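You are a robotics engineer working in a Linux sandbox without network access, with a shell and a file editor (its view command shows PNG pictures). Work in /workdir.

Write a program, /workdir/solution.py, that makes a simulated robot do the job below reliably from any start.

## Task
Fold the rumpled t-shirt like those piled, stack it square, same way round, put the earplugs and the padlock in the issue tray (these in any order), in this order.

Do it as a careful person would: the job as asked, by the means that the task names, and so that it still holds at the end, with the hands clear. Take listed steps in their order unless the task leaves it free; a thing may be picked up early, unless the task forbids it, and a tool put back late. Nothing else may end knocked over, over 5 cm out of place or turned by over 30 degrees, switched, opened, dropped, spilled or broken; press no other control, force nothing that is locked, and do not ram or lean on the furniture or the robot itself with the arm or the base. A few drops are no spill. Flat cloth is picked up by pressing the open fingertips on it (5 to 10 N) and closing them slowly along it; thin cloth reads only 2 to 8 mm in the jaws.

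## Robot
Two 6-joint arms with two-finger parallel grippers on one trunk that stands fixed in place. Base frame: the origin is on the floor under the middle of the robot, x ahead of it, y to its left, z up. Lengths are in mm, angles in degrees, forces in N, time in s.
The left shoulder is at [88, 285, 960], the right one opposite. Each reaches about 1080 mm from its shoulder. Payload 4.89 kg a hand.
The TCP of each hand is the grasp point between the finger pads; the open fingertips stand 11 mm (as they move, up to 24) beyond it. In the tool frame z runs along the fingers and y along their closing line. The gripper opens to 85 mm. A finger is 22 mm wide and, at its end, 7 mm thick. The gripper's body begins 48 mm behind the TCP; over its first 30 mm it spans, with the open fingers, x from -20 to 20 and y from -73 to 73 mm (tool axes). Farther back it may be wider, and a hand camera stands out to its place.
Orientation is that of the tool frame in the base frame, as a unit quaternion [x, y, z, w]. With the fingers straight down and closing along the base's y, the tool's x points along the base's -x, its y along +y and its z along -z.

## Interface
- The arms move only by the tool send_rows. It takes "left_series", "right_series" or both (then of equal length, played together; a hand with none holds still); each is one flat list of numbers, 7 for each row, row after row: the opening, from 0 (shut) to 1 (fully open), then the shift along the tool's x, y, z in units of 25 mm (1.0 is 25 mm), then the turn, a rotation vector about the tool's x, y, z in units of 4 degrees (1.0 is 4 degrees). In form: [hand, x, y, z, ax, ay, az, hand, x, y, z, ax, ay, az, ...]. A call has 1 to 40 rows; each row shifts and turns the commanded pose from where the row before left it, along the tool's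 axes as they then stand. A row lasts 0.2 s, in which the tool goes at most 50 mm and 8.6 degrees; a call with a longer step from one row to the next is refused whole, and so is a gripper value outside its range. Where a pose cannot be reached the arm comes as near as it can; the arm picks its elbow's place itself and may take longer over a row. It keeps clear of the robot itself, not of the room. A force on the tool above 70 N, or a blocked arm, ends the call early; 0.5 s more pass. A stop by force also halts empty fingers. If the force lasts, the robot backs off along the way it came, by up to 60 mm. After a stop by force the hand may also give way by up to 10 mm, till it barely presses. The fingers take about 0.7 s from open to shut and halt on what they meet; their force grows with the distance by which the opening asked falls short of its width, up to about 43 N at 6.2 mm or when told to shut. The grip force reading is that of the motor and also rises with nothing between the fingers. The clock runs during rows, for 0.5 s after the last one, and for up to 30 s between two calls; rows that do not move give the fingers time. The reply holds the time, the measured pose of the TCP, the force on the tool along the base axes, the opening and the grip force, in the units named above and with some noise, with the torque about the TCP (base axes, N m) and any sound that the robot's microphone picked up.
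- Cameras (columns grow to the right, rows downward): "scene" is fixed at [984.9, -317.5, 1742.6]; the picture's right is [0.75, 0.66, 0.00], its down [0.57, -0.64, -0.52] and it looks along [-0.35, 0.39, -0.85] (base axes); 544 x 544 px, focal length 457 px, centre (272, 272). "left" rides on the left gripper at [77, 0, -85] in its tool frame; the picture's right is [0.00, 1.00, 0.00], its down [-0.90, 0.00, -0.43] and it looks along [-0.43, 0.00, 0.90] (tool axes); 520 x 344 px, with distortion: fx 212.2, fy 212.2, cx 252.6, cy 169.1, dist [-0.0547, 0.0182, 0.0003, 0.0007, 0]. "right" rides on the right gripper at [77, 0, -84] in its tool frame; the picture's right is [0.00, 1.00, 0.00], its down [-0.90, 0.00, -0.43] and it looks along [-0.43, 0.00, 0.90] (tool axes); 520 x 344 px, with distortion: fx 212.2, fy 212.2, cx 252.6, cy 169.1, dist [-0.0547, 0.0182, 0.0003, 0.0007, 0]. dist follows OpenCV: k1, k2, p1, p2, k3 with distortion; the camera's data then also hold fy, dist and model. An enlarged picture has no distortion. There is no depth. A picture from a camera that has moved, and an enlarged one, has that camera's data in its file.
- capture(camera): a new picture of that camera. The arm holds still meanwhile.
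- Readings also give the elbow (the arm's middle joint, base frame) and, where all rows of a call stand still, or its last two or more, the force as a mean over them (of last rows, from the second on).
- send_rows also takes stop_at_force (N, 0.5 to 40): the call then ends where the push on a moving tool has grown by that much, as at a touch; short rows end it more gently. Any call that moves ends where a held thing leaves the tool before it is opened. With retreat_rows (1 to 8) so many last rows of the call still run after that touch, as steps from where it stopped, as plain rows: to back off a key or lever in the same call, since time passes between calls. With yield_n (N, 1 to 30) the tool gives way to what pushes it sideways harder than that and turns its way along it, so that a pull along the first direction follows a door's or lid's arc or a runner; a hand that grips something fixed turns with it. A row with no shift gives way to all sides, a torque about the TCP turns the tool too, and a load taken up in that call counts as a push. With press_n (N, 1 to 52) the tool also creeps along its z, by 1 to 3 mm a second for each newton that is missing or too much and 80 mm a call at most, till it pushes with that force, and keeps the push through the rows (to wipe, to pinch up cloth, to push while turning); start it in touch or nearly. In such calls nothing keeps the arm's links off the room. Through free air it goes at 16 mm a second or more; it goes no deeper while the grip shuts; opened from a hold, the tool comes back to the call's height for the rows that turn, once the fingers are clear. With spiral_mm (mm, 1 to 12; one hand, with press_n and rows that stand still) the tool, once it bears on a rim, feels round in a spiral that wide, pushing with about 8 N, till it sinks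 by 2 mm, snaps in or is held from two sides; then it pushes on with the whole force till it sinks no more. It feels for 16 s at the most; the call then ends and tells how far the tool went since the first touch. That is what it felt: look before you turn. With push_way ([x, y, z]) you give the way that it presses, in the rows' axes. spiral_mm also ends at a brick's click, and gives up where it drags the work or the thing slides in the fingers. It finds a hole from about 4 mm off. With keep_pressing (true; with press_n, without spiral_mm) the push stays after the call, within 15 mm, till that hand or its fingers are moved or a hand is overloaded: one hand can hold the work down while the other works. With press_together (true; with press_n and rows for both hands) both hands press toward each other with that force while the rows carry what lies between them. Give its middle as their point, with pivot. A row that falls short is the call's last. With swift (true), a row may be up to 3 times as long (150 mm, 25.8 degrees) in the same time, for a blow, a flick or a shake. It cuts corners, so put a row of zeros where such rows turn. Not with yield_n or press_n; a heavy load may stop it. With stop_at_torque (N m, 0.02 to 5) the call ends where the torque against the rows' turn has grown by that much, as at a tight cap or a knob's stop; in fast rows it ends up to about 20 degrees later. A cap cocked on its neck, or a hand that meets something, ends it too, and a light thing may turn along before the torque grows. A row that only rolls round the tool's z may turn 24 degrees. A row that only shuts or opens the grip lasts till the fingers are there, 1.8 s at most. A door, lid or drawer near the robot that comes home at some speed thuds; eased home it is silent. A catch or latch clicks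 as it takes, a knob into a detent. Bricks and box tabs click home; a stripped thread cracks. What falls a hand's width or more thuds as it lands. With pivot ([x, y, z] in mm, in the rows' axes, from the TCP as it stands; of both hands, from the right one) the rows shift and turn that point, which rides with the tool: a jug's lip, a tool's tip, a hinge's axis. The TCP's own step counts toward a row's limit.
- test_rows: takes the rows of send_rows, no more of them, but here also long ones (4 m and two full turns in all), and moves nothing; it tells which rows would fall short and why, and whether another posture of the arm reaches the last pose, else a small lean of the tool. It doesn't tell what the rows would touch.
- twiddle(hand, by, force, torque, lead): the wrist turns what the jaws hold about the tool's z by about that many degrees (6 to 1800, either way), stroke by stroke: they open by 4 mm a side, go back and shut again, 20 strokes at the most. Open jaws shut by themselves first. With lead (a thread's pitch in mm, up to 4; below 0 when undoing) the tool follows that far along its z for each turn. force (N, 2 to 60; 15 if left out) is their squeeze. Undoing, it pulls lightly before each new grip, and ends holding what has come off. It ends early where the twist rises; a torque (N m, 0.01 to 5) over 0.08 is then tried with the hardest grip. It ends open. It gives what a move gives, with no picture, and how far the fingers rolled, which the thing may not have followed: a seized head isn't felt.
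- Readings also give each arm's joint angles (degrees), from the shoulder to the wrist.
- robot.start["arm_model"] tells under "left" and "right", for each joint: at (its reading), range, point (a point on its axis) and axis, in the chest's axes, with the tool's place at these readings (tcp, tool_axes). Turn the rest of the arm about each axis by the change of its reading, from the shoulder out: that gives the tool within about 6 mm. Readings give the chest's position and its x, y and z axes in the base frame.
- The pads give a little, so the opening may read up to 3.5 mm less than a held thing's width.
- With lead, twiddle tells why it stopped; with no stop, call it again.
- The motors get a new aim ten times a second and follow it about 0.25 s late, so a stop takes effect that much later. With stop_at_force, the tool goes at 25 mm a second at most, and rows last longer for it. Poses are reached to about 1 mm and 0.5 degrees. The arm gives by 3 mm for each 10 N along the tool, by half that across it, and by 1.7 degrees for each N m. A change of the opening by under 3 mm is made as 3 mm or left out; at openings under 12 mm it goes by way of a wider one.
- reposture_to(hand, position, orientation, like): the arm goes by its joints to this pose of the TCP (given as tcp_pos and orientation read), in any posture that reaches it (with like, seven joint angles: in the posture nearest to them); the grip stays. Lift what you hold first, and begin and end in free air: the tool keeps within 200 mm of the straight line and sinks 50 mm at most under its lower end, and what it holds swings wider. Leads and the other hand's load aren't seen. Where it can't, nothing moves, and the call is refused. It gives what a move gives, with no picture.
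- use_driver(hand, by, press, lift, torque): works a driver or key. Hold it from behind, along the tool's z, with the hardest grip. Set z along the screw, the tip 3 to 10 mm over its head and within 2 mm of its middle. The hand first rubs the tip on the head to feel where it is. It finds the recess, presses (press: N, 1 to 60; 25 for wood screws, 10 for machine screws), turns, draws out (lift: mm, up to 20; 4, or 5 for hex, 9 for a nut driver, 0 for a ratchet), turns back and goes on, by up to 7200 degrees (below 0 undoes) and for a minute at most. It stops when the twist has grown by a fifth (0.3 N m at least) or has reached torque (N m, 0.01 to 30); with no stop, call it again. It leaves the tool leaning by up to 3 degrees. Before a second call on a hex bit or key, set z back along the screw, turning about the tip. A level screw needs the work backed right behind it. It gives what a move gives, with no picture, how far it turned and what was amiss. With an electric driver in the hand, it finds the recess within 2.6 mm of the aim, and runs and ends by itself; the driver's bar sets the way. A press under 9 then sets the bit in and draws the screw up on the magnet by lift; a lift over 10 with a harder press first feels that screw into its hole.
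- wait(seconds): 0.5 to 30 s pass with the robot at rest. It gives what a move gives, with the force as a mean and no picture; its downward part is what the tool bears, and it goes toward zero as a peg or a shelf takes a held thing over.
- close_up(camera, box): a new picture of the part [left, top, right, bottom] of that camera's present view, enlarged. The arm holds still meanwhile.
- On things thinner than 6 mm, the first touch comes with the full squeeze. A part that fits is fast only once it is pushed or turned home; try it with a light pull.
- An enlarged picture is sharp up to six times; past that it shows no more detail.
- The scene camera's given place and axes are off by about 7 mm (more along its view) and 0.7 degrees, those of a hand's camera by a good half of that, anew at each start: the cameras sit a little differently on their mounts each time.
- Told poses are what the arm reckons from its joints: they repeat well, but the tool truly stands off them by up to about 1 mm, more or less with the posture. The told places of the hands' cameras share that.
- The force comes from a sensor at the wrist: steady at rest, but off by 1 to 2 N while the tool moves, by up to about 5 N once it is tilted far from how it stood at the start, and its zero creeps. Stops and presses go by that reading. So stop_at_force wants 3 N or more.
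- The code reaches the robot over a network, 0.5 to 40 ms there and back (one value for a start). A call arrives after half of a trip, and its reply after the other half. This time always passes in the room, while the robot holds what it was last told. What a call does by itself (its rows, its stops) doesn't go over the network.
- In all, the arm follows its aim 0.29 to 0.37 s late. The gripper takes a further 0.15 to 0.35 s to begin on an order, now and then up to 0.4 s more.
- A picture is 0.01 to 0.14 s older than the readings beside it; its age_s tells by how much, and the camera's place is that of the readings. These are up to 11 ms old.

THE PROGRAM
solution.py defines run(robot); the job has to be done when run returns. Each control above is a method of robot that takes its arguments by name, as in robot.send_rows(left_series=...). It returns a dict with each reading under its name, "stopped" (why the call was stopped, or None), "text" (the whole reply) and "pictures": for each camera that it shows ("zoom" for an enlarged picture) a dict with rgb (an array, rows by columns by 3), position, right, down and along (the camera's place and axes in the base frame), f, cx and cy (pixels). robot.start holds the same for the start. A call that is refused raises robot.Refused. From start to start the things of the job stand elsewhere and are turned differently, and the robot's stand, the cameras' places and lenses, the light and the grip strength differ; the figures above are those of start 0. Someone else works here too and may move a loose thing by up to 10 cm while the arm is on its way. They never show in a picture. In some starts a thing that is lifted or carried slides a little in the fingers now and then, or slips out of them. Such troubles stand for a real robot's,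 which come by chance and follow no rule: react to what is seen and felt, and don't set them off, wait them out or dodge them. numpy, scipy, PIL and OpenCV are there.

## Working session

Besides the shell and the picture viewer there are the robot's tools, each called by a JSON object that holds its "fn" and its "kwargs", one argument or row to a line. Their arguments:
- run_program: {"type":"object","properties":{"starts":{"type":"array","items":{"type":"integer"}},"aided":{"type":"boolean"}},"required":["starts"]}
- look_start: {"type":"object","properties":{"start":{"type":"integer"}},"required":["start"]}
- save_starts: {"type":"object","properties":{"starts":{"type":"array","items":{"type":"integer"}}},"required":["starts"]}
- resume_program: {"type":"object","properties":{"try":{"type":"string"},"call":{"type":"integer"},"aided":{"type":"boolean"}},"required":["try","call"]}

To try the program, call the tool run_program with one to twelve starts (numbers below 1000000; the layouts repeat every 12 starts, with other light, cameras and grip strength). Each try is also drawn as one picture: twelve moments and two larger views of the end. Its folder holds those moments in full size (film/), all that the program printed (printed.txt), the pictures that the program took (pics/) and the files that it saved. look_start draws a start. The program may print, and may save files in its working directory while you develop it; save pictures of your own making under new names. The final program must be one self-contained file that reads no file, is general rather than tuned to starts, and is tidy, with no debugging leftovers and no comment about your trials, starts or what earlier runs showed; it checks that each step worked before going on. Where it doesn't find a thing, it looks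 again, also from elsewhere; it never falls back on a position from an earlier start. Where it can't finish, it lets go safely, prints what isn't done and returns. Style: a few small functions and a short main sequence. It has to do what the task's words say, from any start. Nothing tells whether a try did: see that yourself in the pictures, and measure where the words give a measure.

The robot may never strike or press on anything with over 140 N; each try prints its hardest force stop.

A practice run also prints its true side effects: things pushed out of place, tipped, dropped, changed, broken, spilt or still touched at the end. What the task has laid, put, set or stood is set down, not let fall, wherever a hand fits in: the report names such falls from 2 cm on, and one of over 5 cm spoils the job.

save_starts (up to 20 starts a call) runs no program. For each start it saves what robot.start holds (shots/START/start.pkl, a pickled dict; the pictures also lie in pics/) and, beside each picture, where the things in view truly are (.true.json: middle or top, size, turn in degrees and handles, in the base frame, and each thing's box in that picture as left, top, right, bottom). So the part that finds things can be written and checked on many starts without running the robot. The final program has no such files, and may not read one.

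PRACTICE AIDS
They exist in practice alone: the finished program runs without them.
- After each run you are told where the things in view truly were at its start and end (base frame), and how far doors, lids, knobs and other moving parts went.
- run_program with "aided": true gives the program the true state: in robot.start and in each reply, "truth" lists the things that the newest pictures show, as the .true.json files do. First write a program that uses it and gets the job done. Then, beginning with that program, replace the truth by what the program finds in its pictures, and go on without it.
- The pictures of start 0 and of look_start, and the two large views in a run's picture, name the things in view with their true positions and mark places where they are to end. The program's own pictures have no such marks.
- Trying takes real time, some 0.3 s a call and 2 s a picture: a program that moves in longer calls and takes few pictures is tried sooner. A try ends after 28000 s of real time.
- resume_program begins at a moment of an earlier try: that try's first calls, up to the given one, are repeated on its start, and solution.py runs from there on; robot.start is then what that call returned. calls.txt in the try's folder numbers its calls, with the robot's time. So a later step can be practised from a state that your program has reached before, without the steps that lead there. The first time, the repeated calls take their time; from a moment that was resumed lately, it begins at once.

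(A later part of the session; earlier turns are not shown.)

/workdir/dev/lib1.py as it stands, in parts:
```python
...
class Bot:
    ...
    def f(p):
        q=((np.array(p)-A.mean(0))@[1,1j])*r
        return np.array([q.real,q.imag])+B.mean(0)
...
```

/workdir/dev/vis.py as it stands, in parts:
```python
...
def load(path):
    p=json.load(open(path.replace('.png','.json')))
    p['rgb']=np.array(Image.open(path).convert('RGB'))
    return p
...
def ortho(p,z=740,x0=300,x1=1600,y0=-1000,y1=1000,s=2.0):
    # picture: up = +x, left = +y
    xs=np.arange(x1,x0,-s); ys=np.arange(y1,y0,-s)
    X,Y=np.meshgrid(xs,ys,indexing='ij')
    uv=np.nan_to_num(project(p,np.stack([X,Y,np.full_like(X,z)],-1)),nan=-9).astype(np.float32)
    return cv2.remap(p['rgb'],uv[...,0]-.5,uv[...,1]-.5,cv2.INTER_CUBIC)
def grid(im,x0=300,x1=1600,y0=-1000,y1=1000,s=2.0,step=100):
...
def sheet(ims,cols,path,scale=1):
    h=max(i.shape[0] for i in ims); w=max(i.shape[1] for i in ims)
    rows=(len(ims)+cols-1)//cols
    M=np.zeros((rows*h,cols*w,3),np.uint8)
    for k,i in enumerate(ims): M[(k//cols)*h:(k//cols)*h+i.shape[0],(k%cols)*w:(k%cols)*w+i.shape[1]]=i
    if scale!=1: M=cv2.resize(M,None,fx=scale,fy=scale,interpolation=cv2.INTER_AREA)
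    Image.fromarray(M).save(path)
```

```bash
cd /workdir; ls; ls dev; cat dev/lib1.py; cat dev/e3.py
```

```text
dev
pics
runs
shots
solution.py
start0
col.py
e1.py
e2.py
e3.py
lib0.py
lib1.py
show.py
stage.py
vis.py
import numpy as np, cv2, pickle, time, traceback
from scipy.spatial.transform import Rotation as Rot
HANDS=('left','right')
DOWN=Rot.from_quat([0,1,0,0])
T0=time.time()
def log(*a):
    with open('log.txt','a') as f: print(*a,file=f)
def Rz(a): return Rot.from_euler('z',a,degrees=True)
def aim(yaw=0,tilt=0,toward=0):
    t=np.radians(toward)
    return Rot.from_rotvec(np.radians(tilt)*np.array([np.sin(t),-np.cos(t),0]))*Rz(yaw)*DOWN
def stretch(h,p,R):
    side=1 if h=='left' else -1
    d=R.apply([0,0,1]); W=np.asarray(p,float)-242*d-[60,420*side,960]
    q=np.arctan2(W[1],W[0])+side*np.arcsin(134/np.hypot(W[0],W[1]))
    n=np.array([-np.sin(q),np.cos(q),0]); a=np.cross(d,n); a/=np.linalg.norm(a)
    w=W-100*a
    return np.linalg.norm(w-(w@n)*n)
def heading(h,p): return np.degrees(np.arctan2(p[1]-(420 if h=='left' else -420),p[0]-60))
def lean(h,p,yaw=0,least=0,toward=None,most=88):
    head=heading(h,p) if toward is None else toward
    best=None
    for t in range(least,most+1,2):
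        R=aim(yaw,t,head); s=stretch(h,p,R)
        if s<803: return R
        if best is None or s<best[0]: best=(s,R)
    log('out of reach',h,np.round(p),best[0]); return best[1]
def reaches(h,p,yaw=0,most=80):
    return any(stretch(h,p,aim(yaw,t,heading(h,p)))<803 for t in range(0,most+1,4))
def V(*a): return np.hstack(a).astype(float)
def unit(v): return np.asarray(v,float)/np.linalg.norm(v)
class Bot:
    def __init__(s,robot):
        s.r=robot; s.last=robot.start; s.things={}; s.calls=0; s.note(robot.start)
        s.grip={h:(0.0 if s.last[h+'_gripper_force']>10 else min(1,s.last[h+'_gripper_width']/85)) for h in HANDS}
        s.sync()
    def sync(s):
        s.p={h:np.array(s.last[h+'_tcp_pos'],float) for h in HANDS}
        s.R={h:Rot.from_quat(s.last[h+'_orientation']) for h in HANDS}
    def note(s,rep):
        if 'left_tcp_pos' in rep: s.last=rep
        for t in rep.get('truth') or []:
            if 'centre' not in t: continue
            n=t['name']
            k='shirt' if 'rumpled' in n else ('pile' if t['centre'][2]>760 else 'pile0') if 'folded' in n else 'tray' if 'tray' in n else n
            s.things[k]=t
        return rep
    def call(s,name,**kw):
        s.calls+=1; return s.note(getattr(s.r,name)(**kw))
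    def play(s,paths,**kw):
        n=len(next(iter(paths.values())))
        for a in range(0,n,40):
            args={}
            for h,path in paths.items():
                rows=[]
                for p,R,g in path[a:a+40]:
                    rows+=[float(min(1,max(0,g))),*(s.R[h].inv().apply(p-s.p[h])/25),*((s.R[h].inv()*R).as_rotvec(degrees=True)/4)]
                    s.p[h],s.R[h],s.grip[h]=np.array(p,float),R,g
                args[h+'_series']=[float(v) for v in rows]
            rep=s.call('send_rows',**args,**kw)
            if rep['stopped']:
                log('  stopped:',rep['stopped'][:100]); s.sync(); return rep
            if 'press_n' in kw: s.sync()
            elif max(np.linalg.norm(s.p[h]-s.last[h+'_tcp_pos']) for h in paths)>14:
                log('  short:',{h:np.round(s.p[h]) for h in paths},[l for l in rep['text'].split('\n') if not l.startswith(('left_','right_','chest'))]); s.sync(); return rep
        return rep
    def go(s,step=48,turn=8.4,n=1,**kw):
        ways={h:kw.pop(h) for h in HANDS if h in kw}
        ways={h:(w if isinstance(w,list) else [w]) for h,w in ways.items()}
        cur={h:(s.p[h],s.R[h],s.grip[h]) for h in ways}
        paths={h:[] for h in ways}
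        for k in range(len(next(iter(ways.values())))):
            nxt={}
            for h in ways:
                w=tuple(ways[h][k])+(None,None)
                nxt[h]=(cur[h][0] if w[0] is None else np.array(w[0],float),cur[h][1] if w[1] is None else w[1],cur[h][2] if w[2] is None else w[2])
            m=int(np.ceil(max([n]+[max(np.linalg.norm(nxt[h][0]-cur[h][0])/step,np.degrees((cur[h][1].inv()*nxt[h][1]).magnitude())/turn) for h in ways])))
            for h in ways:
                rv=(cur[h][1].inv()*nxt[h][1]).as_rotvec()
                for i in range(1,m+1):
                    t=i/m
                    paths[h].append((cur[h][0]*(1-t)+nxt[h][0]*t,cur[h][1]*Rot.from_rotvec(rv*t),cur[h][2]*(1-t)+nxt[h][2]*t))
            cur=nxt
        return s.play(paths,**kw)
    def show(s,tag=''):
        L=s.last
        log(f"#{s.calls} {tag} t={L['time']} wall={time.time()-T0:.0f}",*[f"| {h[0]} {np.round(L[h+'_tcp_pos']).astype(int).tolist()} F {np.round(L[h+'_contact_force']).astype(int).tolist()} w {L[h+'_gripper_width']} g {L[h+'_gripper_force']}" for h in HANDS])
    def cap(s,c): return s.call('capture',camera=c)['pictures'][c]
    def zoom(s,c,box=(105,0,405,200)): return s.call('close_up',camera=c,box=[float(b) for b in box])['pictures']['zoom']
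    def state(s,tag=''):
        t=s.things['shirt']; i=lambda v:np.round(v).astype(int).tolist()
        log('   ',tag,'own',i(t['own_corners']),'neck',i(t['neck']),'open',t['lies_open'],'top',t['top_z'],'corners',i(t['corners']))
    def own(s): return [np.array(c[:2]) for c in s.things['shirt']['own_corners']]
    def pinch(s,spots,wide=.5,style=0,z=740):
        """spots: hand -> (xy,R)"""
        zs=z if isinstance(z,dict) else {h:z for h in spots}
        s.go(**{h:[(V(xy,zs[h]+100),R,wide),(V(xy,zs[h]+40),)] for h,(xy,R) in spots.items()})
        if style==0:
            s.play({h:[(s.p[h],s.R[h],g) for g in (wide,wide*.66,wide*.33,0)] for h in spots},press_n=7)
        else:
            for h,(xy,R) in spots.items():
                s.go(**{h:(V(xy,zs[h]+8),)},step=5,stop_at_force=4)
            s.show('touch')
            if style==1: s.play({h:[(s.p[h],s.R[h],0)] for h in spots},press_n=7)
            else: s.play({h:[(s.p[h]+[0,0,.3*i],s.R[h],wide*max(0,1-i/6)) for i in range(1,9)] for h in spots})
        s.show('shut')
    def release(s,hands=HANDS,g=.45,up=90):
        s.go(**{h:(None,None,g) for h in hands})
        s.go(**{h:(s.p[h]+[0,0,up],) for h in hands})
    def survey(s,yl=250,yr=-330,x=700):
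        s.go(left=([x,yl,1240],aim(0,12),1),right=([x,yr,1240],aim(0,12),1))
        s.cap('scene'); s.cap('left'); s.cap('right')
def rigid(A,B):
    A,B=np.array(A)[:,:2],np.array(B)[:,:2]
    a=(A-A.mean(0))@[1,1j]; b=(B-B.mean(0))@[1,1j]
    r=(b*a.conj()).sum(); r/=abs(r)
    def f(p):
        q=((np.array(p)-A.mean(0))@[1,1j])*r
        return np.array([q.real,q.imag])+B.mean(0)
    return f,np.degrees(np.angle(r))
OWN8=[[628.0, 205.0, 743.0], [730.0, 20.0, 755.0], [690.0, 140.0, 741.0], [698.0, 311.0, 741.0]]
CENT={0:(859,139),1:(867,0),2:(821,0),3:(771,103),4:(777,-17),5:(726,194),6:(846,115),7:(792,136),8:(728,80),9:(886,98),10:(855,205),11:(774,-9)}
EDGE={0:622,1:668,2:632,3:585,4:570,5:575,6:625,7:622,8:575,9:675,10:660,11:578}
LEFT=[775,650,640,745,625,835,755,805,750,750,840,660]
TRAY=[440,258,270,340,255,460,360,480,350,335,490,265]
def which(b): return min(CENT,key=lambda k:np.hypot(*(np.array(CENT[k])-b.things['shirt']['centre'][:2])))
def wrap(a,m=180): return (a+m/2)%m-m/2
def park(b,k):
    xe=EDGE[k]; y=LEFT[k]-1400+60
    for n in sorted(('earplugs','padlock'),key=lambda n:b.things[n]['centre'][1]):
        t=b.things[n]; c=np.array(t['centre'][:2])
        if c[1]<TRAY[k]-820 or c[1]<y+20: y=c[1]+110 if c[1]<y+100 else y; continue
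        along=t['yaw']+(90 if n=='padlock' else 0)
        if n=='padlock': c=c-16*np.array([np.cos(np.radians(along)),np.sin(np.radians(along))])
        yaw=wrap(along-90)+90
        b.go(right=[(V(c,860),aim(yaw),.72),(V(c,767),)]); b.go(right=(None,None,0)); b.show('item')
        q=[xe+42,y]
        b.go(right=[(V(c,830),),(V(q,830),aim(90)),(V(q,768),)]); b.release(['right'],.68); y+=105
def run(robot):
    b=Bot(robot)
    try: main(b)
    except Exception: log(traceback.format_exc()); print('error')
    b.show('end')
def main(b):
    k=which(b); xe=EDGE[k]
    def look(y=-330):
        b.go(left=([690,330,1255],aim(0,5),1),right=([690,y,1255],aim(0,5),1))
        b.cap('scene'); b.cap('left'); b.cap('right'); b.zoom('right',(140,30,370,200))
        log({n:(t['centre'],t.get('yaw')) for n,t in b.things.items() if 'pile' in n})
    look()
    for n in ('earplugs','padlock'):
        c=np.array(b.things[n]['centre'][:2])
        b.go(right=(V(c+[35,0],920),aim(0),1)); b.cap('right'); b.zoom('right',(170,40,335,150))
    t=b.things['pile']; c=np.array(t['centre'][:2]); psi=t['yaw']+90
    P=lambda u,v: c+Rz(psi).apply([u,v,0])[:2]
    var={0:'top10',1:'corner',2:'top25',3:'top10',4:'cornerR',5:'top25',6:'squeeze',7:'corner',8:'top4',9:'top10',10:'squeeze',11:'cornerR'}[k]
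    log('layout',k,var)
    if var.startswith('top'):
        q=P(-60,0); R=lean('right',V(q,790),heading('right',q))
        b.go(right=[(V(q,880),R,1),(V(q,808),)]); b.go(right=(V(q,770),),step=5,stop_at_force=4); b.show('touch')
        p=b.p['right']
        b.play({'right':[(p+[-6*i,3*i,0],R,1) for i in range(13)]},press_n=float(var[3:])); b.show('dragged')
        b.go(right=(b.p['right']+[0,0,100],))
    elif var.startswith('corner'):
        s=-1 if var=='cornerR' else 1
        q=P(-186+30,s*(140-30)); R=aim(psi-s*45)
        b.go(right=[(V(q,880),R,1),(V(q,800),)]); b.go(right=(V(q,764),),step=5,stop_at_force=6); b.show('down'); b.cap('right')
        b.play({'right':[(b.p['right'],R,g) for g in (.9,.8,.7,.6)]}); b.show('shut'); b.cap('right')
        b.go(right=(b.p['right']+[-72,36,0],),step=8); b.show('dragged'); b.cap('right')
        b.release(['right'],1)
    else:
        A,B=P(-130,185),P(-130,-185)
        RA=lean('left',V(P(-130,130),765),heading('left',A)+180); RB=lean('right',V(B,770),psi+90)
        za=748-24*RA.apply([0,0,1])[2]
        b.go(left=[(V(A,880),RA,0),(V(A,za),)],right=[(V(B,880),RB,0),(V(B,772),)]); b.show('down')
        b.go(right=(V(P(-130,-150),772),),step=8)
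        b.go(left=(V(P(-130,120),za),),step=4,stop_at_force=8); b.show('squeezed'); b.cap('scene')
        b.go(left=(b.p['left']+[-72,36,0],),right=(b.p['right']+[-72,36,0],),step=8); b.show('dragged')
        b.go(left=[(b.p['left']+[0,25,0],),(b.p['left']+[0,25,120],)],right=[(b.p['right']+[0,-25,0],),(b.p['right']+[0,-25,120],)])
    look()
```

```bash
cd /workdir; for k in 0 3 9 2 5 8; do echo "== $k"; cat runs/006_start$k/log.txt | cut -c1-260; done
```

```text
== 0
{}
layout 0 top10
  stopped: stopped in row 6 (right hand): the force on the tool changed by as much as was asked; the commanded 
#13 touch t=11.5 wall=19 | l [690, 329, 1255] F [0, -1, 0] w 85.2 g 0.2 | r [875, -366, 789] F [0, 0, 0] w 85.2 g 0.2
#14 dragged t=14.7 wall=26 | l [690, 330, 1255] F [0, 0, 0] w 85.2 g 0.0 | r [805, -330, 786] F [5, -3, 10] w 85.6 g 1.5
{'pile': ([868.0, -324.0, 769.0], -82.0), 'pile0': ([884.0, -321.0, 749.0], -84.0)}
#20 end t=18.3 wall=34 | l [690, 331, 1255] F [0, 0, 0] w 85.2 g 0.1 | r [689, -332, 1249] F [0, 0, 0] w 85.2 g 0.0
== 3
{'pile': ([925.0, -392.0, 769.0], -86.0), 'pile0': ([941.0, -395.0, 749.0], -89.0)}
layout 3 top10
  stopped: stopped in row 6 (right hand): the force on the tool changed by as much as was asked; the commanded 
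#13 touch t=11.8 wall=19 | l [690, 330, 1255] F [0, 1, 1] w 85.2 g 0.1 | r [865, -396, 789] F [0, 1, 1] w 85.2 g 0.1
#14 dragged t=15.1 wall=26 | l [690, 330, 1255] F [0, 1, 1] w 85.2 g 0.1 | r [796, -361, 786] F [5, -3, 10] w 86.0 g 0.9
{'pile': ([860.0, -360.0, 769.0], -86.0), 'pile0': ([877.0, -363.0, 749.0], -89.0)}
#20 end t=18.8 wall=33 | l [690, 330, 1255] F [0, 1, 0] w 85.2 g 0.0 | r [691, -332, 1250] F [0, 0, -1] w 85.2 g 0.2
== 9
{}
layout 9 top10
  stopped: stopped in row 6 (right hand): the force on the tool changed by as much as was asked; the commanded 
#13 touch t=10.8 wall=16 | l [690, 330, 1255] F [0, 0, 0] w 85.1 g 0.1 | r [917, -386, 790] F [0, 0, 0] w 85.1 g 0.0
#14 dragged t=14.0 wall=24 | l [689, 330, 1255] F [0, 0, 0] w 85.1 g 0.1 | r [847, -352, 786] F [5, -3, 10] w 85.8 g 1.4
{'pile': ([911.0, -345.0, 769.0], -82.0), 'pile0': ([927.0, -343.0, 749.0], -85.0)}
#20 end t=17.6 wall=30 | l [691, 330, 1254] F [0, 0, 0] w 85.1 g 0.2 | r [689, -329, 1250] F [0, 0, 0] w 85.1 g 0.1
== 2
{}
layout 2 top25
  stopped: stopped in row 6 (right hand): the force on the tool changed by as much as was asked; the commanded 
#13 touch t=11.3 wall=16 | l [690, 330, 1255] F [0, 0, 0] w 85.1 g 0.1 | r [872, -477, 791] F [0, 0, 0] w 85.1 g 0.0
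#14 dragged t=14.6 wall=24 | l [690, 330, 1255] F [0, 0, 0] w 85.1 g 0.1 | r [806, -443, 785] F [11, -4, 23] w 87.1 g 6.0
  stopped: stopped in row 3 (right hand): the held thing left the tool; the commanded pose is now the measured 
{'pile': ([866.0, -456.0, 769.0], -97.0), 'pile0': ([881.0, -469.0, 749.0], -100.0)}
#20 end t=18.1 wall=31 | l [690, 330, 1255] F [0, 0, 0] w 85.1 g 0.1 | r [689, -330, 1255] F [0, 0, 0] w 85.1 g 0.2
== 5
{'pile': ([860.0, -294.0, 769.0], -92.0), 'pile0': ([877.0, -305.0, 749.0], -95.0)}
layout 5 top25
  stopped: stopped in row 6 (right hand): the force on the tool changed by as much as was asked; the commanded 
#13 touch t=9.7 wall=15 | l [689, 330, 1254] F [-1, -1, 0] w 85.1 g 0.0 | r [800, -291, 789] F [1, 1, 0] w 85.1 g 0.1
#14 dragged t=12.9 wall=21 | l [689, 330, 1255] F [-1, 0, 0] w 85.1 g 0.2 | r [734, -258, 784] F [12, -4, 24] w 86.4 g 3.9
  stopped: stopped in row 3 (right hand): the held thing left the tool; the commanded pose is now the measured 
{'pile': ([798.0, -264.0, 769.0], -93.0), 'pile0': ([815.0, -276.0, 749.0], -95.0)}
#20 end t=16.5 wall=27 | l [690, 329, 1255] F [0, 0, 0] w 85.1 g 0.0 | r [690, -330, 1255] F [0, 1, -1] w 85.1 g 0.0
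== 8
{}
layout 8 top4
  stopped: stopped in row 6 (right hand): the force on the tool changed by as much as was asked; the commanded 
#13 touch t=9.3 wall=14 | l [690, 330, 1255] F [0, 0, -1] w 85.2 g 0.1 | r [837, -379, 789] F [0, 1, 0] w 85.2 g 0.1
#14 dragged t=12.6 wall=23 | l [690, 330, 1255] F [0, 0, 0] w 85.2 g 0.1 | r [767, -344, 787] F [4, 0, 4] w 85.6 g 0.4
{'pile': ([842.0, -353.0, 769.0], -92.0), 'pile0': ([859.0, -364.0, 749.0], -94.0)}
#20 end t=16.1 wall=30 | l [690, 330, 1255] F [1, 0, 0] w 85.2 g 0.2 | r [689, -328, 1253] F [0, 0, -1] w 85.2 g 0.1
```

```bash
cd /workdir; for k in 6 10 1 11; do echo "== $k"; cat runs/006_start$k/log.txt | cut -c1-330; done; cat dev/e2.py; cat dev/vis.py dev/stage.py dev/show.py; ls runs/005_start0/pics | grep png
```

```text
== 6
{}
layout 6 squeeze
#12 down t=10.7 wall=16 | l [858, -205, 766] F [0, 2, 3] w 0.0 g 19.3 | r [832, -573, 772] F [0, 0, 0] w 0.0 g 20.5
  stopped: stopped in row 11 (left hand): the force on the tool changed by as much as was asked; the commanded 
#14 squeezed t=15.1 wall=23 | l [856, -236, 766] F [0, 2, 2] w 0.0 g 19.0 | r [834, -541, 772] F [0, -1, 0] w 0.0 g 15.1
#16 dragged t=18.1 wall=31 | l [786, -199, 767] F [0, 3, 2] w 0.0 g 19.6 | r [762, -504, 773] F [1, -1, 1] w 0.0 g 20.1
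{'pile': ([926.0, -372.0, 769.0], -97.0), 'pile0': ([980.0, -398.0, 749.0], -102.0)}
#22 end t=23.9 wall=39 | l [692, 330, 1258] F [-1, 0, 0] w 85.1 g 0.1 | r [689, -330, 1255] F [0, 1, 1] w 84.7 g 0.0
== 10
{}
layout 10 squeeze
#12 down t=11.0 wall=16 | l [928, -98, 766] F [-2, -1, 1] w 0.0 g 20.4 | r [946, -467, 772] F [0, 0, 0] w 0.0 g 21.2
  stopped: stopped in row 11 (left hand): the force on the tool changed by as much as was asked; the commanded 
#14 squeezed t=15.3 wall=23 | l [930, -129, 767] F [-2, -1, 1] w 0.0 g 20.9 | r [944, -434, 772] F [0, -2, 0] w 0.0 g 15.5
#16 dragged t=18.2 wall=36 | l [857, -93, 767] F [-2, 0, 2] w 0.0 g 21.4 | r [872, -398, 772] F [1, -2, 0] w 0.0 g 20.2
{'pile': ([1021.0, -249.0, 769.0], -91.0), 'pile0': ([1071.0, -274.0, 749.0], -96.0)}
#22 end t=24.0 wall=52 | l [692, 332, 1253] F [0, -1, 0] w 85.3 g 0.1 | r [690, -330, 1255] F [0, 0, -1] w 84.8 g 0.1
== 1
{'pile': ([944.0, -511.0, 769.0], -90.0)}
layout 1 corner
  stopped: stopped in row 5 (right hand): the force on the tool changed by as much as was asked; the commanded 
#13 down t=11.8 wall=17 | l [690, 330, 1255] F [0, 0, -1] w 85.0 g 0.0 | r [788, -401, 788] F [1, 0, 0] w 85.0 g 0.1
#15 shut t=14.3 wall=22 | l [690, 330, 1255] F [0, -1, 0] w 85.0 g 0.1 | r [788, -401, 796] F [-3, 2, 14] w 50.3 g 3.2
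#17 dragged t=17.2 wall=28 | l [690, 330, 1255] F [0, -1, 0] w 85.0 g 0.2 | r [719, -366, 796] F [7, -4, 13] w 50.3 g 2.7
{'pile': ([878.0, -477.0, 769.0], -88.0), 'pile0': ([894.0, -485.0, 749.0], -92.0)}
#25 end t=24.0 wall=40 | l [690, 330, 1255] F [0, 0, 0] w 85.0 g 0.1 | r [694, -331, 1255] F [1, -1, 0] w 85.0 g 0.1
== 11
{'pile': ([916.0, -507.0, 769.0], -77.0)}
layout 11 cornerR
  stopped: stopped in row 5 (right hand): the force on the tool changed by as much as was asked; the commanded 
#13 down t=10.2 wall=18 | l [690, 330, 1255] F [0, 0, 0] w 85.3 g 0.0 | r [789, -650, 789] F [-1, 0, 1] w 85.3 g 0.1
  stopped: stopped in row 4 (right hand): the held thing left the tool; the commanded pose is now the measured 
#15 shut t=12.7 wall=24 | l [690, 331, 1255] F [0, 0, 0] w 85.3 g 0.0 | r [789, -650, 797] F [-2, 0, 5] w 51.6 g 3.1
#17 dragged t=15.6 wall=31 | l [690, 330, 1255] F [0, 0, 0] w 85.3 g 0.1 | r [718, -615, 798] F [2, -1, 3] w 51.3 g 1.6
{'pile': ([893.0, -511.0, 769.0], -91.0), 'pile0': ([910.0, -521.0, 749.0], -94.0)}
#25 end t=21.9 wall=43 | l [691, 330, 1254] F [0, 0, 0] w 85.3 g 0.1 | r [690, -330, 1254] F [0, 0, 0] w 84.7 g 0.0
def main(b):
    k=which(b); xe=EDGE[k]; style=k%3; var=k//3
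    log('layout',k,'style',style,'var',var)
    b.survey(); b.zoom('left'); b.zoom('right'); log({n:(t['centre'],t.get('yaw')) for n,t in b.things.items()})
    park(b,k)
    T,ang=rigid(OWN8,b.things['shirt']['own_corners'])
    g=T([805,275])
    b.go(right=([620,-150,1100],aim(),1))
    b.pinch({'left':(g,lean('left',V(g,765),ang+90))},.55,style)
    q=V(g+[50,50],1000)
    b.go(left=[(b.p['left']+[10,0,120],),(q,lean('left',q,ang+90))],step=35); b.show('lifted')
    b.cap('scene'); b.cap('right'); b.state()
    H=b.own()[0]+Rz(ang).apply([20,-14,0])[:2]
    b.pinch({'right':(H,lean('right',V(H,765),ang))},.45,style)
    b.cap('right')
    tilt,drag=[(0,120),(15,0),(25,0),(20,100)][var]
    yl=TRAY[k]-90; D=555
    def pair(x,yl,z,t):
        L=V(x,yl,z); R=V(x,yl-D*np.cos(np.radians(t)),z+D*np.sin(np.radians(t)))
        return L,R
    b.go(right=(b.p['right']+[0,0,100],),step=35)
    L,R=pair(800,yl,1370,0)
    b.go(left=(L,aim(0,45,0)),right=(R,aim(0,45,0)),step=35); b.show('hang'); b.cap('scene'); b.state()
    X=1040
    while not (reaches('left',pair(X,yl,1330,tilt)[0]) and reaches('right',pair(X,yl,1330,tilt)[1],most=88)): X-=10
    L,R=pair(X,yl,1330,tilt)
    b.go(left=(L,lean('left',L,0,45)),right=(R,lean('right',R,0,45)),step=30); b.show('far'); b.cap('scene'); b.state()
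    pts=[pair(X-130,yl,1200,tilt*.8),pair(X-250-drag*.3,yl-drag*.5,1100,0),pair(X-450-drag*.5,yl-drag,900,0),pair(min(xe-20,X-500-drag*.5),yl-drag,820,0)]
    ts=[55,45,30,20]
    b.go(left=[(p[0],lean('left',p[0],0,t)) for p,t in zip(pts,ts)],right=[(p[1],lean('right',p[1],0,t)) for p,t in zip(pts,ts)],step=30); b.show('laid'); b.cap('scene'); b.state()
    b.release(); b.survey(yl-100,yl-480); b.state('spread')
    H1,H2,S1,S2=b.own()
    u=unit(S1-H2); n=np.array([-u[1],u[0]]); a=np.degrees(np.arctan2(u[1],u[0]))
    A=S1+87*n-10*u; B=H2+87*n+22*u
    onpile=B[1]<b.things['pile']['centre'][1]+170 if 'pile' in b.things else True
    if min(A[0],B[0])<xe+20: log('fold line off table'); return
    b.pinch({'left':(A,lean('left',V(A,765),a)),'right':(B,lean('right',V(B,765),a))},.5,style,{'left':740,'right':779 if onpile else 740})
    D=np.linalg.norm(A-B)-25; yl=TRAY[k]-70; log('D',D)
    b.go(left=(b.p['left']+[0,0,60],),right=(b.p['right']+[0,0,60],),step=30)
    L,R=pair(xe-70,yl,1260,0)
    b.go(left=(L,aim(90)),right=(R,aim(90)),step=35); b.show('hang2')
    b.go(left=(L+[0,70,0],),right=(R-[0,70,0],),step=5,stop_at_force=3); b.show('taut'); b.cap('scene'); b.state()
    D=b.p['left'][1]-b.p['right'][1]-12
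    X=xe+335
    pts=[pair(xe-70,yl,1000,0),pair(xe+30,yl,850,0),pair(X-40,yl,830,0)]
    b.go(left=[(p[0],lean('left',p[0],90)) for p in pts],right=[(p[1],lean('right',p[1],90)) for p in pts],step=30)
    L,R=pair(X,yl,775,0); R[2]=815
    b.go(left=(L,lean('left',L,90)),right=(R,lean('right',R,90)),step=20); b.show('laid2'); b.cap('scene'); b.state()
    b.release(); b.survey(yl-100,yl-480); b.state('fold1')
    A=V(X-286+10,yl-5); B=V(X-286+10,yl-D-10)
    b.pinch({'left':(A,aim(90)),'right':(B,aim(90))},.5,style,{'left':740,'right':760})
    A[1]-=8; B[1]+=8
    b.go(left=[(V(A+[40,0],870),),(V(A+[200,0],985),),(V(A+[-5,0],778),)],right=[(V(B+[40,0],870),),(V(B+[200,0],985),),(V(B+[-5,0],778),)],step=25); b.show('tucked'); b.cap('scene')
    b.release(); b.survey(yl-100,yl-480); b.state('fold2')
    yh=b.things['shirt']['neck'][1]+20-372
    A=V(X-286+25,yh); B=V(X-20,yh)
    b.pinch({'left':(A,aim(0)),'right':(B,lean('right',V(B,765),0,toward=0))},.55,style,{'left':745,'right':745})
    D=B[0]-A[0]-8; c=(A+B)/2
    yc=max(yh,(b.things['pile']['centre'][1] if 'pile' in b.things else -400)+350)
    def rot(c,z,t,tl):
        d=D/2*np.array([np.cos(np.radians(t)),np.sin(np.radians(t))])
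        L,R=V(c-d,z),V(c+d,z)
        return (L,lean('left',L,t,tl)),(R,lean('right',R,t,tl))
    w=[rot(c,900,0,0),rot(c,1160,0,0),rot(c,1160,-45,0),rot(V(c[0],yc),1160,-90,20)]
    b.go(left=[p[0] for p in w],right=[p[1] for p in w],step=30); b.show('hang3'); b.cap('scene'); b.state()
    X=1100
    while not (reaches('left',V(X,yc+D/2,1140),-90) and reaches('right',V(X,yc-D/2,1140),-90)): X-=10
    b.go(**dict(zip(HANDS,rot(V(X,yc),1140,-90,40))),step=25); b.show('far3')
    w=[rot(V(X,yc),1110,-90,40),rot(V(X-180,yc),935,-90,40),rot(V(X-365,yc),778,-90,35)]
    b.go(left=[p[0] for p in w],right=[p[1] for p in w],step=25); b.show('laid3'); b.cap('scene')
    b.release(g=.35); b.survey(yc+150,yc-280); b.state('packet')
    if 'pile' in b.things:
        t=b.things['pile']; q=V(t['centre'][0]-60,t['centre'][1]-215)
        b.go(right=[(V(q,900),aim(0),0),(V(q,772),)]); b.go(right=(V(q+[0,80],772),),step=5,stop_at_force=12); b.show('push')
        b.go(right=[(V(q,790),),(V(q,900),)]); b.survey(yc+150,t['centre'][1]); log(t['centre'],'->',b.things['pile']['centre'])
import numpy as np, cv2, json, pickle
from PIL import Image
def load(path):
    p=json.load(open(path.replace('.png','.json')))
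    p['rgb']=np.array(Image.open(path).convert('RGB'))
    return p
def project(p,P):
    P=np.asarray(P,float)-np.asarray(p['position'])
    z=P@np.asarray(p['along']); z=np.where(z>1,z,np.nan)
    x=P@np.asarray(p['right'])/z; y=P@np.asarray(p['down'])/z
    if p.get('dist') is not None:
        k1,k2,p1,p2,k3=p['dist']; r2=x*x+y*y
        r2=np.where(r2<3.5,r2,np.nan)
        k=1+k1*r2+k2*r2*r2+k3*r2**3
        x,y=x*k+2*p1*x*y+p2*(r2+2*x*x), y*k+p1*(r2+2*y*y)+2*p2*x*y
    return np.stack([p['cx']+p['f']*x,p['cy']+p.get('fy',p['f'])*y],-1)
def ortho(p,z=740,x0=300,x1=1600,y0=-1000,y1=1000,s=2.0):
    # picture: up = +x, left = +y
    xs=np.arange(x1,x0,-s); ys=np.arange(y1,y0,-s)
    X,Y=np.meshgrid(xs,ys,indexing='ij')
    uv=np.nan_to_num(project(p,np.stack([X,Y,np.full_like(X,z)],-1)),nan=-9).astype(np.float32)
    return cv2.remap(p['rgb'],uv[...,0]-.5,uv[...,1]-.5,cv2.INTER_CUBIC)
def grid(im,x0=300,x1=1600,y0=-1000,y1=1000,s=2.0,step=100):
    im=np.ascontiguousarray(im)
    for x in range(int(np.ceil(x0/step))*step,int(x1),step):
        r=int((x1-x)/s); 
        cv2.putText(im,str(x),(0,r+4),0,.35,(255,255,0),1)
        for y in range(int(np.ceil(y0/step))*step,int(y1),step):
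            cv2.drawMarker(im,(int((y1-y)/s),r),(255,255,255),cv2.MARKER_CROSS,5,1)
    for y in range(int(np.ceil(y0/step))*step,int(y1),step):
        cv2.putText(im,str(y),(int((y1-y)/s)-12,10),0,.35,(255,255,0),1)
    return im
def sheet(ims,cols,path,scale=1):
    h=max(i.shape[0] for i in ims); w=max(i.shape[1] for i in ims)
    rows=(len(ims)+cols-1)//cols
    M=np.zeros((rows*h,cols*w,3),np.uint8)
    for k,i in enumerate(ims): M[(k//cols)*h:(k//cols)*h+i.shape[0],(k%cols)*w:(k%cols)*w+i.shape[1]]=i
    if scale!=1: M=cv2.resize(M,None,fx=scale,fy=scale,interpolation=cv2.INTER_AREA)
    Image.fromarray(M).save(path)
import sys,glob,os,re; sys.path.insert(0,'/workdir/dev')
from vis import *
# usage: stage.py run cam index [cols] [scale] [ortho] : index-th picture of that camera in each start of the run
run,cam,idx=sys.argv[1],sys.argv[2],[int(i) for i in sys.argv[3].split(',')]
cols=int(sys.argv[4]) if len(sys.argv)>4 else 4; sc=float(sys.argv[5]) if len(sys.argv)>5 else 1
ims=[]
for d in sorted(glob.glob(f'/workdir/runs/{run}_*'),key=lambda p:int(re.findall(r'\d+',p)[-1])):
    fs=sorted(glob.glob(d+f'/pics/*_{cam}.png'))
    for i in idx:
        if i>=len(fs) or -i>len(fs): im=np.zeros((10,10,3),np.uint8)
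        else:
            p=load(fs[i]); im=p['rgb'].copy()
            if len(sys.argv)>6: a=(500,1250,-700,600,2.6); im=grid(ortho(p,742,*a),*a)
            cv2.putText(im,os.path.basename(d)[4:]+' '+os.path.basename(fs[i])[:3],(30,26),0,.6,(255,255,255),2)
        ims.append(im)
sheet(ims,cols,'/workdir/pics/t.png',sc)
import sys,glob,os; sys.path.insert(0,'/workdir/dev')
from vis import *
# usage: show.py [run prefix] [first] [last] [cols] [scale]
a=sys.argv[1:]
runs=sorted(glob.glob('/workdir/runs/*'),key=lambda p:int(os.path.basename(p).split('_')[0]))
run=runs[-1] if not a or a[0]=='-' else glob.glob('/workdir/runs/'+a[0]+'*')[0]
lo=int(a[1]) if len(a)>1 else 1; hi=int(a[2]) if len(a)>2 else 99999
cols=int(a[3]) if len(a)>3 else 3; sc=float(a[4]) if len(a)>4 else 1
ims=[]
for f in sorted(glob.glob(run+'/pics/*png')):
    b=os.path.basename(f); k=int(b.split('_')[0])
    if lo<=k<=hi and (len(a)<6 or any(w in b for w in a[5].split(','))):
        im=np.array(Image.open(f).convert('RGB')); cv2.putText(im,b[:-4],(4,16),0,.6,(255,255,0),2); ims.append(im)
print(run,len(ims))
sheet(ims,cols,'/workdir/pics/t.png',sc)
000_left.png
000_right.png
000_scene.png
002_scene.png
003_left.png
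004_right.png
005_zoom.png
006_zoom.png
026_scene.png
027_right.png
031_right.png
035_scene.png
037_scene.png
040_scene.png
045_scene.png
046_left.png
047_right.png
055_scene.png
059_scene.png
063_scene.png
064_left.png
065_right.png
070_scene.png
074_scene.png
075_left.png
076_right.png
081_scene.png
085_scene.png
089_scene.png
090_left.png
091_right.png
097_scene.png
098_left.png
099_right.png
```

```bash
cd /workdir; cat > dev/mos.py <<'E'
import sys,glob,os,re; sys.path.insert(0,'/workdir/dev')
from vis import *
# usage: mos.py run k cols scale : mosaic of k-th left/right picture pair (left picture followed directly by right)
run=sys.argv[1]; idx=[int(i) for i in sys.argv[2].split(',')]; cols=int(sys.argv[3]); s=float(sys.argv[4])
only=[int(i) for i in sys.argv[5].split(',')] if len(sys.argv)>5 else None
a=(520,1200,-760,620,s)
ims=[]
for d in sorted(glob.glob(f'/workdir/runs/{run}_*'),key=lambda p:int(re.findall(r'\d+',p)[-1])):
    if only and int(re.findall(r'\d+',d)[-1]) not in only: continue
    fs=sorted(glob.glob(d+'/pics/*.png'))
    prs=[(f,g) for f,g in zip(fs,fs[1:]) if f.endswith('left.png') and g.endswith('right.png') and not os.path.basename(f).startswith('000')]
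    for i in idx:
        if i>=len(prs) or -i>len(prs): ims.append(np.zeros((10,10,3),np.uint8)); continue
        L,R=load(prs[i][0]),load(prs[i][1])
        A,B=ortho(L,742,*a),ortho(R,742,*a)
        c=int((a[3]-(L['position'][1]+R['position'][1])/2)/s)
        A[:,c:]=B[:,c:]
        im=grid(A,*a); cv2.putText(im,os.path.basename(d)[4:]+' '+os.path.basename(prs[i][0])[:3],(30,26),0,.6,(255,255,255),2); ims.append(im)
sheet(ims,cols,'/workdir/pics/t.png',1)
E
python dev/mos.py 005 1 3 2.4; cp pics/t.png pics/t1.png; python dev/mos.py 005 2 3 2.4;  cp pics/t.png pics/t2.png
```

```text
(no output)
```

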